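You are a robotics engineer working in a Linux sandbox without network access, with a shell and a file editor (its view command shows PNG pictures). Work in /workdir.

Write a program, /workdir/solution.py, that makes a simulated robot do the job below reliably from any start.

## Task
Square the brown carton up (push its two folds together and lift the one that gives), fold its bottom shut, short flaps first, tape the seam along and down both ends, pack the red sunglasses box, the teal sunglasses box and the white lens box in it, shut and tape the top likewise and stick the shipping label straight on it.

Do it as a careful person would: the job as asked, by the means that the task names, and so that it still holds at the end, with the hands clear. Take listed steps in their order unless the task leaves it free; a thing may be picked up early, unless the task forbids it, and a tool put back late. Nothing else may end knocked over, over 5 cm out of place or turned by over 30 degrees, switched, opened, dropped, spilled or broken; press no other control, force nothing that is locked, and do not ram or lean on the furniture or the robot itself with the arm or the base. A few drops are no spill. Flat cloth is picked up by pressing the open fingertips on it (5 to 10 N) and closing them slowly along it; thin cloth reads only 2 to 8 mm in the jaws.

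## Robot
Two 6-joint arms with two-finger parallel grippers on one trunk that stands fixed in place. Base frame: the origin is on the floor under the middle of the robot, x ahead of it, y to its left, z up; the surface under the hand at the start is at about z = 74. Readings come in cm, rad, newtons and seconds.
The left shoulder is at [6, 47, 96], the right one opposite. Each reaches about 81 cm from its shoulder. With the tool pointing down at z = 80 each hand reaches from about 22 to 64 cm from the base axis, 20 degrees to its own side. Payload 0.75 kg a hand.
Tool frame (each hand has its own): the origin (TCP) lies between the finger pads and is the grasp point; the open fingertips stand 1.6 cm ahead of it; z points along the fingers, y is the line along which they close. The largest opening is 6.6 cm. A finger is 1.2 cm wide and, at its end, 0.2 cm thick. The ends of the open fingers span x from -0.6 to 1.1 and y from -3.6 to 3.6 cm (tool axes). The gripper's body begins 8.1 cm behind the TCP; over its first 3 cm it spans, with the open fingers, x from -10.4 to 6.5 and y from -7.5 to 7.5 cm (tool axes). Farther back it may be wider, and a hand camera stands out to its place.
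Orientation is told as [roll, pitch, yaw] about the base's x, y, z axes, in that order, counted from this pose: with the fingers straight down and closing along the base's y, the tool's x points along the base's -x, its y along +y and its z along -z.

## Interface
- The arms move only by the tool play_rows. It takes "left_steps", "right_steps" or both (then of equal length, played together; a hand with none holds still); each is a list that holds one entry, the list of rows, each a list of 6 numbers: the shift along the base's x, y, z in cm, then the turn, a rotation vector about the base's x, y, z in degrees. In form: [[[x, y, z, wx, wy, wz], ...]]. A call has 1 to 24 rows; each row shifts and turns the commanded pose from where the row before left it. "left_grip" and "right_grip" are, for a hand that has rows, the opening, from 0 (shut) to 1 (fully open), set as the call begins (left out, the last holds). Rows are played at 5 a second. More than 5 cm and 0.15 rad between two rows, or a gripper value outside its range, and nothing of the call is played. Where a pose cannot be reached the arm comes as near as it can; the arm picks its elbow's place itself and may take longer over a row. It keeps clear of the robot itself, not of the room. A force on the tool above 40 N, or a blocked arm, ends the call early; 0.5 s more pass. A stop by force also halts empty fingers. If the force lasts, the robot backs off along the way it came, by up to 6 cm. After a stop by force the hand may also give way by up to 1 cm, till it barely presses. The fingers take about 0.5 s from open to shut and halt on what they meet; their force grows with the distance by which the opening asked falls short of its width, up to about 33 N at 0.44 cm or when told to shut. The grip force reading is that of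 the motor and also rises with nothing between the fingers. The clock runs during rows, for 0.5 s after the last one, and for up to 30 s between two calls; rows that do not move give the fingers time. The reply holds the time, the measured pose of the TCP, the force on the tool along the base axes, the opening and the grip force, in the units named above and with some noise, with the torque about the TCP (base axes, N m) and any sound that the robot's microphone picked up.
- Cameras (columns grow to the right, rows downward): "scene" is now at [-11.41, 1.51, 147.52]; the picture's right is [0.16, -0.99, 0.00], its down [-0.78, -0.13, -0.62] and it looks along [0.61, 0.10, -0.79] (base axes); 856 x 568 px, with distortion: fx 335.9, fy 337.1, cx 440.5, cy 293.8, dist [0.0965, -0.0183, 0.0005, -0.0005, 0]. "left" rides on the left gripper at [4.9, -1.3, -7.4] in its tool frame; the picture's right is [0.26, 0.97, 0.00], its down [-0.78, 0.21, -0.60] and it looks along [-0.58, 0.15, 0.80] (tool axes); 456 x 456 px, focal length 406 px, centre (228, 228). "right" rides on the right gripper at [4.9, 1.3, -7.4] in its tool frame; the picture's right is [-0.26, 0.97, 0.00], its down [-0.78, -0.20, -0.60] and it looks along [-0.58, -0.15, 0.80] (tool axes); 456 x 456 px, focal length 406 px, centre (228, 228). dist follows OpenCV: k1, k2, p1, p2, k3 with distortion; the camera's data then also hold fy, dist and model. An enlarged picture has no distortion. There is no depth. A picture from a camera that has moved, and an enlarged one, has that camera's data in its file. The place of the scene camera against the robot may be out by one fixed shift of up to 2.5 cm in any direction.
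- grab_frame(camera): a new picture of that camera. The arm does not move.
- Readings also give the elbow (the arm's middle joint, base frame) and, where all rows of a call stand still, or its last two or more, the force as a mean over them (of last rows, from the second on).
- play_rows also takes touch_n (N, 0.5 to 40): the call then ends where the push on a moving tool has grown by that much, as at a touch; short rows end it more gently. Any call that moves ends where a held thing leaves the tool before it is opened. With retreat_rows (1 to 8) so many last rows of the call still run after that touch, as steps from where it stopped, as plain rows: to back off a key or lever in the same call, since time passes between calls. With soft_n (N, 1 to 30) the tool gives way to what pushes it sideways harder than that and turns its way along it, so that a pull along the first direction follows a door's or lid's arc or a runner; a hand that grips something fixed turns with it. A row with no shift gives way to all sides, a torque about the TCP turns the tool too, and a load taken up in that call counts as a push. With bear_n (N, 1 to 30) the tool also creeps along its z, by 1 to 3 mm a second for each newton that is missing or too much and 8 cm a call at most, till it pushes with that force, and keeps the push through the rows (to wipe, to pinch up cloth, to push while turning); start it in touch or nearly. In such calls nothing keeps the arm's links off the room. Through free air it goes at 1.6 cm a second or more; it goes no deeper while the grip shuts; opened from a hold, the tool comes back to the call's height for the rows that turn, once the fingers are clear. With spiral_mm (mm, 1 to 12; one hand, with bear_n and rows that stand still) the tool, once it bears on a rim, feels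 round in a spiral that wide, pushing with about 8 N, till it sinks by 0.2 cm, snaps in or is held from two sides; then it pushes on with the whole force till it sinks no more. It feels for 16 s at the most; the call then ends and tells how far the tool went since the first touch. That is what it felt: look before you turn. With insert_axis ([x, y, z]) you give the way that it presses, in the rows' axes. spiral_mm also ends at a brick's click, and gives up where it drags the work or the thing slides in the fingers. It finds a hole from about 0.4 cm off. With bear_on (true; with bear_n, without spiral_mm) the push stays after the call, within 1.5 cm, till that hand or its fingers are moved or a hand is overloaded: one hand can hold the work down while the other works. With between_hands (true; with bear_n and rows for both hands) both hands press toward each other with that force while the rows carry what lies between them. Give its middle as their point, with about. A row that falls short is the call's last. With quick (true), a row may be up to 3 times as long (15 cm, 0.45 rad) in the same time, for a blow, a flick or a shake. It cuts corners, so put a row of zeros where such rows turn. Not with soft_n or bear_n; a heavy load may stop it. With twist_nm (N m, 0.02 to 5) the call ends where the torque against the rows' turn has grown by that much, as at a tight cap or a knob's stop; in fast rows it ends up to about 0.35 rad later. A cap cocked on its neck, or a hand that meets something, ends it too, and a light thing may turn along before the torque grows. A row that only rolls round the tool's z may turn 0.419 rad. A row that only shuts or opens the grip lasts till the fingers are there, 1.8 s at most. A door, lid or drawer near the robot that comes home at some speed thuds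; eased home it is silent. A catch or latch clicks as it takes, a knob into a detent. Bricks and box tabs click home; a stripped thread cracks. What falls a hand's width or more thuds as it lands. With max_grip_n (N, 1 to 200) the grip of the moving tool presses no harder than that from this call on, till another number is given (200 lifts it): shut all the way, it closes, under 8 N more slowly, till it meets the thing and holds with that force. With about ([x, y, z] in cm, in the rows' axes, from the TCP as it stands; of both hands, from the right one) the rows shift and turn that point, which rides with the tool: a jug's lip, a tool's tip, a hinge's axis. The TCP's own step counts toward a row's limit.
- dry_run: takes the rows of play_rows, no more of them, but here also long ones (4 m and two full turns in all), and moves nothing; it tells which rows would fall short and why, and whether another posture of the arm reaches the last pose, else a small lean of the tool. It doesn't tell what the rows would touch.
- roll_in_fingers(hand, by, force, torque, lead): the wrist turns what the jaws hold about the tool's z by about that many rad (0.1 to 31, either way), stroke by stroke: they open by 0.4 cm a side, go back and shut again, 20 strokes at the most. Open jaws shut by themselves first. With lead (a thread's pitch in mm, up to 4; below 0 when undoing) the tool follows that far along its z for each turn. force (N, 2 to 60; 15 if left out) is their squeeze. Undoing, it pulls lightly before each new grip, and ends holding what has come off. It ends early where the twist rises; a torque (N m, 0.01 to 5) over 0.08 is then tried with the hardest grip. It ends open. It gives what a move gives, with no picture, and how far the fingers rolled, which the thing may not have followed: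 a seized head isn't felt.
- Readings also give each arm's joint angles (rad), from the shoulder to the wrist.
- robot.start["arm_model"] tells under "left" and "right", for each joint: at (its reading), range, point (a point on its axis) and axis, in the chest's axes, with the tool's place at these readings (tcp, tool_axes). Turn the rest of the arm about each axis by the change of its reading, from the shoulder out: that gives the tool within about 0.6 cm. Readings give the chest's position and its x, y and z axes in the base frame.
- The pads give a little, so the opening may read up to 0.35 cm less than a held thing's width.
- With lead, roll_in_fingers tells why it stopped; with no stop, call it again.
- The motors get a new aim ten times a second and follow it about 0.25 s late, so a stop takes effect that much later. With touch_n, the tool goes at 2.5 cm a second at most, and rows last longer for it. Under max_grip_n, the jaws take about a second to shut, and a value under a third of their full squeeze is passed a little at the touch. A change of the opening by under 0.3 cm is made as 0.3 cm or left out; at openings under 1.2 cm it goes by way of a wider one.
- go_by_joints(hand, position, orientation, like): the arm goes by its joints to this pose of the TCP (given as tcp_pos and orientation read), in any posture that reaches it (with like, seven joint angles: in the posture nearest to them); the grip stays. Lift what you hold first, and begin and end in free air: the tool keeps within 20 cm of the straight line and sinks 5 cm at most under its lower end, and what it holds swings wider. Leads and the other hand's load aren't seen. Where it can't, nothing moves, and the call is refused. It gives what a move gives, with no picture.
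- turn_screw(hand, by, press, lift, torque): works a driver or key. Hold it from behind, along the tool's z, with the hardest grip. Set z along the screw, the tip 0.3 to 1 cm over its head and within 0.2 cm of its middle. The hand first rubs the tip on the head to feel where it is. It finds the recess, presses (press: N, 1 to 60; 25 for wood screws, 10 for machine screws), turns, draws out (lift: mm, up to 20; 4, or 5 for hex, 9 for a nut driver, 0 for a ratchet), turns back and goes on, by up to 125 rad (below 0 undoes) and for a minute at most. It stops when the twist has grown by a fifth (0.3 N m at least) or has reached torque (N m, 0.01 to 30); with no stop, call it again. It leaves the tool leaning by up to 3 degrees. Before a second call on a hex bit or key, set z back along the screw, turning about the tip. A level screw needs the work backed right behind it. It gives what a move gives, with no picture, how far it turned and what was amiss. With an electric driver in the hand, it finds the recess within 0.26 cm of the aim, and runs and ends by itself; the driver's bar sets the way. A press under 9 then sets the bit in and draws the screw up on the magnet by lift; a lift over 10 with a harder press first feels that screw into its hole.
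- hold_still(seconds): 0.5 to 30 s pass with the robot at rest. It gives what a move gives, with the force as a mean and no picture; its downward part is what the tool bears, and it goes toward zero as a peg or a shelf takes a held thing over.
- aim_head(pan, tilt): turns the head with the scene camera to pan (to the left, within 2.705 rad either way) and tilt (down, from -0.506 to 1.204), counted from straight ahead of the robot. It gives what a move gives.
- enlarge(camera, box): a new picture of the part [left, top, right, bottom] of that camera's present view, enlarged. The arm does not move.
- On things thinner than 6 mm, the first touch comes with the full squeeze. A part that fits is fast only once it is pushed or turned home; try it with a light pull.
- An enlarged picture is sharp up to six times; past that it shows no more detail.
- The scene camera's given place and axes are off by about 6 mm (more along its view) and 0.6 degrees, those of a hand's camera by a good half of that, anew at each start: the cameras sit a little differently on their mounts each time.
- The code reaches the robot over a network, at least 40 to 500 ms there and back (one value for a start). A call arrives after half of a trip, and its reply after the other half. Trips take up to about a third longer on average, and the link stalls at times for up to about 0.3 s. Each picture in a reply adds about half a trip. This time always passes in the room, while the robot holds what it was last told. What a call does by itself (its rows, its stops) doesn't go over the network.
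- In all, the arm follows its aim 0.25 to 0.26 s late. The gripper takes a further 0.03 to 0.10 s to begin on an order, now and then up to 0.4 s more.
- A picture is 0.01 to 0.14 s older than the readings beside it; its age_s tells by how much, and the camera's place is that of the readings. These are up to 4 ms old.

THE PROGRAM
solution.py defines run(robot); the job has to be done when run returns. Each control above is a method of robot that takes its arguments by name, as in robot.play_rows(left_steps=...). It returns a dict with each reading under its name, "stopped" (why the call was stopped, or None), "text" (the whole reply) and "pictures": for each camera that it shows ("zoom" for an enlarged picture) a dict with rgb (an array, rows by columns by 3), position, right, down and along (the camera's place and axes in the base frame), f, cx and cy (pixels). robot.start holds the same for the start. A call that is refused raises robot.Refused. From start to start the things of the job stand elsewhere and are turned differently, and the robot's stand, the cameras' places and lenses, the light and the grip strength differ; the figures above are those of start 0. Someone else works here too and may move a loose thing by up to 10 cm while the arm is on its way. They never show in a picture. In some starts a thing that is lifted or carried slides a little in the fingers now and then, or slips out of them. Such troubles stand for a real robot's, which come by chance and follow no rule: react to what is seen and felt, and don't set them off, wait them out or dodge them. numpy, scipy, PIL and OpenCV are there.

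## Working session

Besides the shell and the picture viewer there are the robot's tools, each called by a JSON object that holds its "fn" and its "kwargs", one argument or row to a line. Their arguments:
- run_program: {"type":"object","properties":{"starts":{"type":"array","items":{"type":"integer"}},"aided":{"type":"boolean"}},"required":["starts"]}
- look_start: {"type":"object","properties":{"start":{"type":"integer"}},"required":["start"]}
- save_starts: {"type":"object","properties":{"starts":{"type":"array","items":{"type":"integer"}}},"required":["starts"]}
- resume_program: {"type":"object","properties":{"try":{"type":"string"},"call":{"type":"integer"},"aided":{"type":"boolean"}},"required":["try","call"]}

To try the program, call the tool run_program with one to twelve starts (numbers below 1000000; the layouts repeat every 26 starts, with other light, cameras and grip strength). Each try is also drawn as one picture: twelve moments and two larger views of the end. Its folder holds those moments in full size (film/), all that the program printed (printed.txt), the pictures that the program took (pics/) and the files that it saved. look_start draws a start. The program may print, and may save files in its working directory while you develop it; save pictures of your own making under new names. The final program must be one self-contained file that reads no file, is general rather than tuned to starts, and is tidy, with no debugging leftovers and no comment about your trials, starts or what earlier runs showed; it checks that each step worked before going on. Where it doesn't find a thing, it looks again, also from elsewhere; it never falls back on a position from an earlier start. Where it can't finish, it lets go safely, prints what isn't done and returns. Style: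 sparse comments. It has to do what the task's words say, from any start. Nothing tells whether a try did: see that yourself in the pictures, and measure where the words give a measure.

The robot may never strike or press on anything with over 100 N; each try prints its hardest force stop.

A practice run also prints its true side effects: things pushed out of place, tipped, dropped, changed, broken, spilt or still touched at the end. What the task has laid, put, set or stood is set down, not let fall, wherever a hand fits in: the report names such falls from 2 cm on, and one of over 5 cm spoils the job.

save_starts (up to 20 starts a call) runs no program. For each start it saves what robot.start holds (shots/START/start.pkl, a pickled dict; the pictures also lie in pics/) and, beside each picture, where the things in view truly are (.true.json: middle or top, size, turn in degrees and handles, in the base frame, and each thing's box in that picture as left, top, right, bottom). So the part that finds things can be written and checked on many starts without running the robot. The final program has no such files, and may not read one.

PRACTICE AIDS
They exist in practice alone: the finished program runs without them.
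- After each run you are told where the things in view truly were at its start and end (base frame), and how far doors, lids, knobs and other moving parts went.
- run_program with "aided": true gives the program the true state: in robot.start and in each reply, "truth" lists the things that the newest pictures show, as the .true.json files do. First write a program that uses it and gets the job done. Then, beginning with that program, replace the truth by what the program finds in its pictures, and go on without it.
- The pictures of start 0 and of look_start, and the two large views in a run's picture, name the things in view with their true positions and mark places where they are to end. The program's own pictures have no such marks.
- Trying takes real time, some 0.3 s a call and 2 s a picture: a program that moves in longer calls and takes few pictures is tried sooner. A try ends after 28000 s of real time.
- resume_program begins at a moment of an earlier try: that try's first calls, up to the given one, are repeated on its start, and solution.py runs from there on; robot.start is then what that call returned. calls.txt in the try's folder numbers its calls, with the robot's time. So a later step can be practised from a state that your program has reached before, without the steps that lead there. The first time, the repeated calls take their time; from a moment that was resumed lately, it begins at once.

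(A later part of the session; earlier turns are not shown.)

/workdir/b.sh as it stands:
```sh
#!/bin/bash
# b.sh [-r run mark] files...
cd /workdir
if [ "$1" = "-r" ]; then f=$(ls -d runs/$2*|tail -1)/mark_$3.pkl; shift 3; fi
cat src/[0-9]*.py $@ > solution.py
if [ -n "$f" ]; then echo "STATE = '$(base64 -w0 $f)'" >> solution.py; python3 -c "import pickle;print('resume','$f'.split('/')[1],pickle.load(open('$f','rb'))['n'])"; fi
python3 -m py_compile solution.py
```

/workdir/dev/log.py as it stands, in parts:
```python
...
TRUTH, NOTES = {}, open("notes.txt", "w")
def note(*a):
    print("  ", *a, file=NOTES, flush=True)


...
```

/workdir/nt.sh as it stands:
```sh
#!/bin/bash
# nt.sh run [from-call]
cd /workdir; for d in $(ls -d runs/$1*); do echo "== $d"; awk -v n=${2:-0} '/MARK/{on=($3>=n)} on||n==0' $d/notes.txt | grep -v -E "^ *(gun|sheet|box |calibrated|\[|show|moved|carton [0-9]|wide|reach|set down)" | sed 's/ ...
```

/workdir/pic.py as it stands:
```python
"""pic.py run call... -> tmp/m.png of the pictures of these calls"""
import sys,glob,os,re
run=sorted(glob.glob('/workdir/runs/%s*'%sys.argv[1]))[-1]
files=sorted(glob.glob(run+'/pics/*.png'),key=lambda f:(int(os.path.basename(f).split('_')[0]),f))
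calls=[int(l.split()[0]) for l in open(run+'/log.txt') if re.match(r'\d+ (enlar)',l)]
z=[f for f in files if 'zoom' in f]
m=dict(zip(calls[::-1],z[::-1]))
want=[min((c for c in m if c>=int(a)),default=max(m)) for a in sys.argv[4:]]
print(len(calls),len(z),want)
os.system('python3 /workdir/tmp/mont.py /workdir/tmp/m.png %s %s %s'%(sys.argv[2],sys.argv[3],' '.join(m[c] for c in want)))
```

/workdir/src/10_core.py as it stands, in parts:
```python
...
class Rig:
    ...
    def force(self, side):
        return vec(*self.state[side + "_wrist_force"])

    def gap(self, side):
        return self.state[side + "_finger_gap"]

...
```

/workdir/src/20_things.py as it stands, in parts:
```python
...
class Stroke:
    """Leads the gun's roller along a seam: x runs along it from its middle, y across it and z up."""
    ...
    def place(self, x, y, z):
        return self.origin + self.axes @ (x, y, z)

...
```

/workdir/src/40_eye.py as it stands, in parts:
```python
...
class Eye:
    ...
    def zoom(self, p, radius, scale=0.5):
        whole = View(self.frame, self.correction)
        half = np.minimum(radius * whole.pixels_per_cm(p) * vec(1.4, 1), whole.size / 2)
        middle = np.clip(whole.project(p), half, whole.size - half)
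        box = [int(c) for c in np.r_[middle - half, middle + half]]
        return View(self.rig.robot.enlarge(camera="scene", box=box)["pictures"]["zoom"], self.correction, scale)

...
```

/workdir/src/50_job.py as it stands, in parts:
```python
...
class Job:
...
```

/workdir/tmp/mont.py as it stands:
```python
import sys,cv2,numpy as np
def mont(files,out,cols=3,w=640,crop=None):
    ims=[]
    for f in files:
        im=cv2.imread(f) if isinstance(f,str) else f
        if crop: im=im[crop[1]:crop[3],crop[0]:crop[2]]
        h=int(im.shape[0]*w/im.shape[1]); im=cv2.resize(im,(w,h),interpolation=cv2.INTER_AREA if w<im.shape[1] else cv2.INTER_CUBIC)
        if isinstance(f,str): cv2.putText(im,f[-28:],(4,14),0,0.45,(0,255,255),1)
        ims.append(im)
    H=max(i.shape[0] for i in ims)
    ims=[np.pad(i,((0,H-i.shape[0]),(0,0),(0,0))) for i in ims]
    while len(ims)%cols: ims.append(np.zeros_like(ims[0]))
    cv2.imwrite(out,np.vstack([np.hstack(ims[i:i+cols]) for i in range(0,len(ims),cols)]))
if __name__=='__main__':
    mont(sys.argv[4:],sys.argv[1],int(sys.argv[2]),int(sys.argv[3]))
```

View /workdir/tmp/m.png

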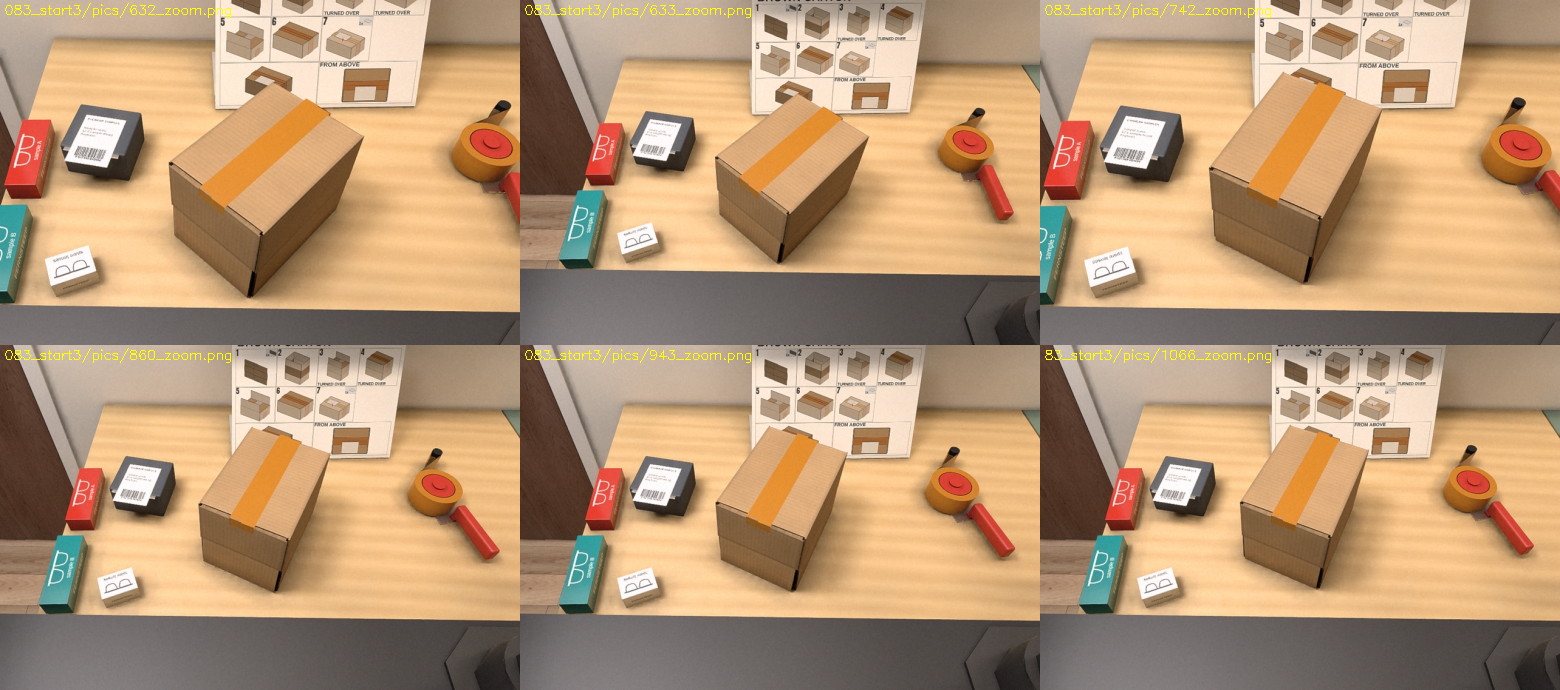

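```bash
cd /workdir && cat > dev/x.py <<'E'
_step=Stroke.step
def step(self,*a,**k):
    at=_step(self,*a,**k)
    if at[0]>9.5:
        E=JOB[0].eye; E.zoom(self.place(13,0,-1),13); t=TRUTH.get("red tape gun",{})
        note("S",self.rig.robot.n,at,self.aim,self.rig.force("right")@self.axes,self.rig.gap("right"),t.get("centre"),TRUTH["brown carton"]["centre"])
    return at
Stroke.step=step
JOB=[]
_lay=Job.lay_tape
def lay(self,s):
    JOB.append(self); _lay(self,s); raise SystemExit
Job.lay_tape=lay
E
./b.sh -r 083_start3 461 dev/log.py dev/x.py; head -3 runs/083_start3/calls.txt; sed -n 459,463p runs/083_start3/calls.txt
```

```text
resume 083_start3 461
1 1.1 s aim_head
2 5.1 s play_rows
3 8.5 s play_rows
459 999.5 s go_by_joints
460 1002.1 s play_rows
461 1002.1 s enlarge
462 1004.0 s play_rows
463 1005.0 s play_rows
```

{"fn": "resume_program", "kwargs": {
  "try": "083_start3",
  "call": 461,
  "aided": true
}}

```text
start 3: the program ran to its end; ended at 1180 s after 135 calls; force stops 0; side effects: parcel gun is still touched; picture: runs/084_start3/film.png
truly, at the start (base frame, cm): brown carton middle [36.1, -19.7, 74.2], turned -96.0 degrees; red sunglasses box middle [41.6, 1.4, 76.1], turned -11.0 degrees; brown carton inside top [31.7, -19.2, 82.8], turned -96.0 degrees; teal sunglasses box middle [32.8, 22.2, 76.1], turned 84.0 degrees; white lens box middle [60.5, -5.2, 76.0], turned 81.0 degrees; shipping label middle [50.1, 18.3, 81.5], turned -101.0 degrees; brown carton left wall middle [36.5, -16.2, 74.9], turned to 2.0 degrees (shut 90.0, open 0.0); brown carton left top flap middle [45.4, -17.2, 74.9], turned to 0.0 degrees (shut 90.0, open 0.0); brown carton left bottom flap middle [27.6, -15.2, 74.9], turned to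 0.0 degrees (shut 90.0, open 0.0); brown carton front top flap middle [45.4, -20.7, 74.2], turned to 0.0 degrees (shut 90.0, open 0.0); brown carton front bottom flap middle [26.8, -18.6, 74.2], turned to 0.0 degrees (shut 90.0, open 0.0); brown carton back wall middle [34.2, -36.6, 75.2], turned to 178.0 degrees (shut 90.0, open 0.0); brown carton back top flap middle [43.6, -37.6, 75.2], turned to 0.0 degrees (shut 90.0, open 0.0); brown carton back bottom flap middle [24.9, -35.5, 75.2], turned to 0.0 degrees (shut 90.0, open 0.0); label feeder middle [52.7, 17.8, 77.7], turned -101.0 degrees; carton leaflet middle [76.3, -23.7, 87.3], turned -88.0 degrees
truly, at the end (base frame, cm): brown carton middle [32.4, -16.9, 87.6], turned -42.0 degrees; red sunglasses box middle [50.4, 31.3, 76.1], turned 2.0 degrees; brown carton inside top [38.2, -10.4, 92.1], turned -42.0 degrees; teal sunglasses box middle [30.2, 31.2, 76.1], turned 2.0 degrees; white lens box middle [27.0, 19.6, 76.0], turned 112.0 degrees; shipping label middle [50.1, 18.3, 81.5], turned -101.0 degrees; red tape gun middle [49.9, -21.8, 113.2], turned 172.0 degrees; brown carton right bottom flap middle [44.3, -15.7, 92.3], turned to 90.0 degrees (shut 90.0, open 0.0); brown carton back bottom flap middle [41.4, -7.4, 92.7], turned to 90.3 degrees (shut 90.0, open 0.0); brown carton front bottom flap middle [35.3, -13.6, 92.7], turned to 90.2 degrees (shut 90.0, open 0.0); brown carton right wall middle [47.5, -18.6, 87.6], turned to 88.7 degrees (shut 90.0, open 0.0); brown carton left bottom flap middle [32.4, -5.3, 92.3], turned to 90.0 degrees (shut 90.0, open 0.0); brown carton back wall middle [44.3, -4.1, 87.6], turned to 91.3 degrees (shut 90.0, open 0.0); brown carton left wall middle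 [29.3, -2.4, 87.6], turned to 88.7 degrees (shut 90.0, open 0.0); brown carton front top flap middle [32.5, -16.8, 78.3], turned to 0.8 degrees (shut 90.0, open 0.0)
truly, parts that move: brown carton left wall turns from 90 (shut) to 0 (open) degrees: 2 at the start, 2 to 89.3 on the way, 88.7 at the end; brown carton left top flap turns from 90 (shut) to 0 (open) degrees: 0 at the start, -1.1 to 0 on the way, -1.1 at the end; brown carton left bottom flap turns from 90 (shut) to 0 (open) degrees: 0 at the start, 0 to 90.1 on the way, 90 at the end; brown carton front top flap turns from 90 (shut) to 0 (open) degrees: 0 at the start, -3.7 to 2.1 on the way, 0.8 at the end; brown carton front bottom flap turns from 90 (shut) to 0 (open) degrees: 0 at the start, 0 to 90.3 on the way, 90.2 at the end; brown carton back wall turns from 90 (shut) to 0 (open) degrees: 178 at the start, 90.7 to 178 on the way, 91.3 at the end; brown carton back top flap turns from 90 (shut) to 0 (open) degrees: 0 at the start, -2.2 to 5.4 on the way, 1 at the end; brown carton back bottom flap turns from 90 (shut) to 0 (open) degrees: 0 at the start, 0 to 90.3 on the way, 90.3 at the end
```

```bash
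cd /workdir && ./nt.sh 084 | tail -45
```

```text
 along [-9.75 -0.02 1.94] [-10.08 0.47 1.92 86] [5.1 2.6 10.9]
 along [-6.53 -0.05 2.12] [-6.34 0.48 1.9 84] [2.5 0.8 10.4]
 along [-3.44 0.07 2.17] [-2.81 0.51 2.03 82] [2.4 1.6 10.7]
 along [-0.48 0.36 2.15] [0.3 0.43 1.9 75] [0.5 -3.1 5.2]
 along [2.63 0.37 2.02] [3.78 0.24 1.68 66] [0.1 -3.7 4.7]
 along [6.24 0.23 1.3] [7.15 0.06 1.29 55] [-0.3 -3.8 1.6]
 along [8.4 -0.08 0.63] [9.41 -0.05 0.32 44] [0.6 -5.3 2.9]
 S 69 [10.17 -0.01 -0.18] [11.01 -0.01 -0.57 35] [-5.4 3.04 2.5] 2.42 [24.5, 2.0, 104.6] [32.0, -17.0, 87.6]
 along [10.17 -0.01 -0.18] [11.01 -0.01 -0.57 35] [1.9 -5.9 2.5]
 S 71 [10.83 -0.03 -0.39] [11.61 -0.01 -0.57 33] [-4.9 3.24 2.9] 2.42 [23.7, 2.7, 104.2] [32.0, -17.0, 87.6]
 S 73 [11.4 -0.08 -0.39] [12.21 0.01 -0.57 33] [-4.04 3.34 2.2] 2.42 [23.3, 3.1, 104.2] [32.0, -17.0, 87.6]
 S 75 [12.06 -0.01 -0.39] [12.81 0.05 -0.57 33] [-4.76 3.23 2.2] 2.42 [22.8, 3.5, 104.2] [32.0, -17.0, 87.6]
 S 77 [12.59 0.08 -0.39] [13.41 0.05 -0.57 33] [-5.11 3.17 2.2] 2.42 [22.3, 3.8, 104.2] [32.0, -17.0, 87.6]
 S 79 [13.19 0.04 -0.37] [14.01 0.01 -0.57 33] [-6.61 4.65 1.8] 2.42 [21.9, 4.2, 104.2] [32.0, -17.0, 87.6]
 S 81 [13.83 0.04 -0.39] [14.61 -0.01 -0.57 33] [-5.98 4.41 1.6] 2.42 [21.5, 4.7, 104.2] [32.0, -17.0, 87.6]
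 S 83 [15.34 0.17 -0.9] [15.21 -0.03 -0.57 33] [-0.56 3.7 0.5] 2.39 [20.2, 5.4, 103.7] [32.0, -17.1, 87.6]
 edge [15.34 0.17 -0.9] [15.21 -0.03 -0.57 33]
 S 85 [16.86 0.25 -4.11] [16.71 -0.12 -2.57 33] [-6 3.99 -6.6] 2.31 [19.2, 6.2, 99.4] [32.0, -17.1, 87.6]
 S 87 [15.42 0.42 -6.07] [15.36 -0.24 -2.57 33] [7.02 -6.86 -4.2] 2.31 [20.0, 5.6, 97.1] [32.0, -17.1, 87.6]
 S 89 [14.9 0.23 -6.05] [14.76 -0.45 -2.57 33] [6.81 -4.87 -5.4] 2.31 [20.6, 5.3, 97.2] [32.0, -17.1, 87.6]
 S 91 [14.33 0.04 -6.06] [14.16 -0.57 -2.57 33] [6.44 -5.49 -4.5] 2.31 [21.1, 5.1, 97.2] [32.0, -17.1, 87.6]
 S 93 [13.72 0.03 -5.98] [13.56 -0.59 -2.57 33] [5.46 -5.17 -4.6] 2.31 [21.6, 4.7, 97.2] [32.0, -17.1, 87.6]
 S 95 [13.19 0.04 -6.05] [12.96 -0.6 -2.57 33] [6.76 -4.51 -4.9] 2.31 [22.0, 4.3, 97.3] [32.0, -17.1, 87.6]
 S 97 [13.15 0.09 -6.06] [12.36 -0.62 -2.57 33] [8.66 -4.66 -3.3] 2.31 [22.0, 4.1, 97.3] [32.1, -17.1, 87.6]
 S 99 [12.98 0.07 -5.92] [11.76 -0.67 -2.57 33] [9 -3.26 -3.2] 2.34 [22.2, 3.9, 97.5] [32.1, -17.1, 87.6]
 S 101 [12.69 0.04 -6.02] [11.16 -0.7 -2.57 33] [10.1 -4.15 -2.9] 2.37 [22.4, 3.7, 97.4] [32.2, -17.1, 87.6]
 wall [12.69 0.04 -6.02] [11.16 -0.7 -2.57 33]
 S 103 [12.66 -0.02 -6.49] [11.19 -0.72 -3.44 33] [7.86 -1.72 -3.4] 2.37 [22.5, 3.6, 97.0] [32.2, -17.1, 87.6]
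 S 105 [12.62 -0.05 -6.85] [11.16 -0.71 -4.04 33] [9.86 -3.01 -2.3] 2.37 [22.6, 3.6, 96.6] [32.2, -17.1, 87.6]
 S 107 [12.62 -0.03 -7.3] [11.12 -0.69 -4.54 33] [9.52 -2.64 -1.2] 2.37 [22.6, 3.5, 96.2] [32.2, -17.2, 87.6]
 S 109 [12.66 0.03 -7.59] [11.12 -0.67 -5.04 33] [9.11 -3.97 -1.8] 2.37 [22.6, 3.5, 95.9] [32.2, -17.2, 87.6]
 climbed [12.66 0.03 -7.59] [11.12 -0.67 -5.04 33]
 S 111 [12.32 -0.05 -6.98] [11.16 -0.68 -3.54 33] [2.78 -1.24 -6] 2.42 [22.6, 3.3, 96.3] [32.2, -17.2, 87.6]
 S 113 [12.2 -0.01 -6.41] [10.82 -0.66 -2.04 33] [3.91 -1.29 -6.8] 2.42 [22.5, 3.3, 96.8] [32.3, -17.2, 87.6]
 S 115 [12.11 0.06 -4.98] [10.7 -0.65 -0.54 33] [4.36 -0.74 -7.9] 2.44 [22.5, 3.2, 98.1] [32.3, -17.2, 87.6]
 S 117 [12.09 -0.05 -3.85] [10.61 -0.68 0.54 33] [3.98 0.41 -7.5] 2.44 [22.6, 3.2, 99.3] [32.3, -17.2, 87.6]
 S 119 [12.07 -0.06 -3.36] [10.59 -0.66 1.04 33] [5.79 -2 -6.5] 2.44 [22.6, 3.2, 99.9] [32.3, -17.2, 87.6]
 S 121 [12.04 -0.08 -2.78] [10.57 -0.63 1.54 33] [3.08 0.94 -7.6] 2.44 [22.6, 3.2, 100.4] [32.3, -17.2, 87.6]
 climbed [12.04 -0.08 -2.78] [10.57 -0.63 1.54 33]
 S 123 [12.04 -0.08 -1.18] [10.57 -0.59 3.04 33] [3.51 -0.7 -7.1] 2.44 [22.6, 3.3, 102.0] [32.3, -17.2, 87.6]
 S 125 [12.05 -0.1 0.13] [10.57 -0.55 4.36 33] [2.1 1.12 -7.3] 2.44 [22.6, 3.3, 103.3] [32.3, -17.2, 87.6]
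 S 127 [12.01 -0.06 0.79] [10.57 -0.5 4.9 33] [3.47 0.08 -6.6] 2.44 [22.6, 3.3, 103.9] [32.3, -17.2, 87.6]
 S 129 [11.98 -0.07 1.48] [10.57 -0.47 5.4 33] [2.82 -0.39 -7.8] 2.44 [22.6, 3.2, 104.6] [32.3, -17.2, 87.6]
 climbed [11.98 -0.07 1.48] [10.57 -0.47 5.4 33]
 S 131 [11.01 -0.09 9.37] [10.57 -0.44 11.4 33] [-4.17 3.77 -6.7] 2.42 [23.2, 2.4, 112.6] [32.3, -17.2, 87.6]
```

```bash
cd /workdir && python3 pic.py 084 3 520 81 85 95 109 121 131
```

```text
36 37 [81, 85, 95, 109, 121, 131]
```

```bash
cd /workdir && ls src dev tmp && wc -l src/*.py
```

```text
dev:
d1.py
d2.py
gun.py
last2.py
log.py
t1.py
t10.py
t11.py
t12.py
t13.py
t14.py
t2.py
t3.py
t4.py
t5.py
t6.py
t7.py
t8.py
t9.py
truth.py
x.py

src:
10_core.py
20_things.py
30_sight.py
40_eye.py
50_job.py
60_tape.py
70_label.py
80_run.py
base.py

tmp:
a.txt
b.txt
col.py
col2.py
dev.py
e1.py
e2.py
ed.py
edges.py
fake.py
fr.py
g1.py
g2.py
g3.py
k1.py
k2.py
k3.py
lay.py
m.png
m1.py
m2.png
m2.py
mb.txt
mont.py
mt.txt
o1.py
o2.py
o3.py
off.py
off1.py
off2.py
off3.py
off4.py
off5.py
off6.py
off7.py
p4.py
p5.py
plan1.py
plan2.py
plan3.py
rec.py
t.py
t1.py
v1.py
v2.py
v3.py
v4.py
v5.py
v6.py
v7.py
vz.py
   440 src/10_core.py
   181 src/20_things.py
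   211 src/30_sight.py
   255 src/40_eye.py
   633 src/50_job.py
   157 src/60_tape.py
    70 src/70_label.py
   186 src/80_run.py
   139 src/base.py
  2272 total
```

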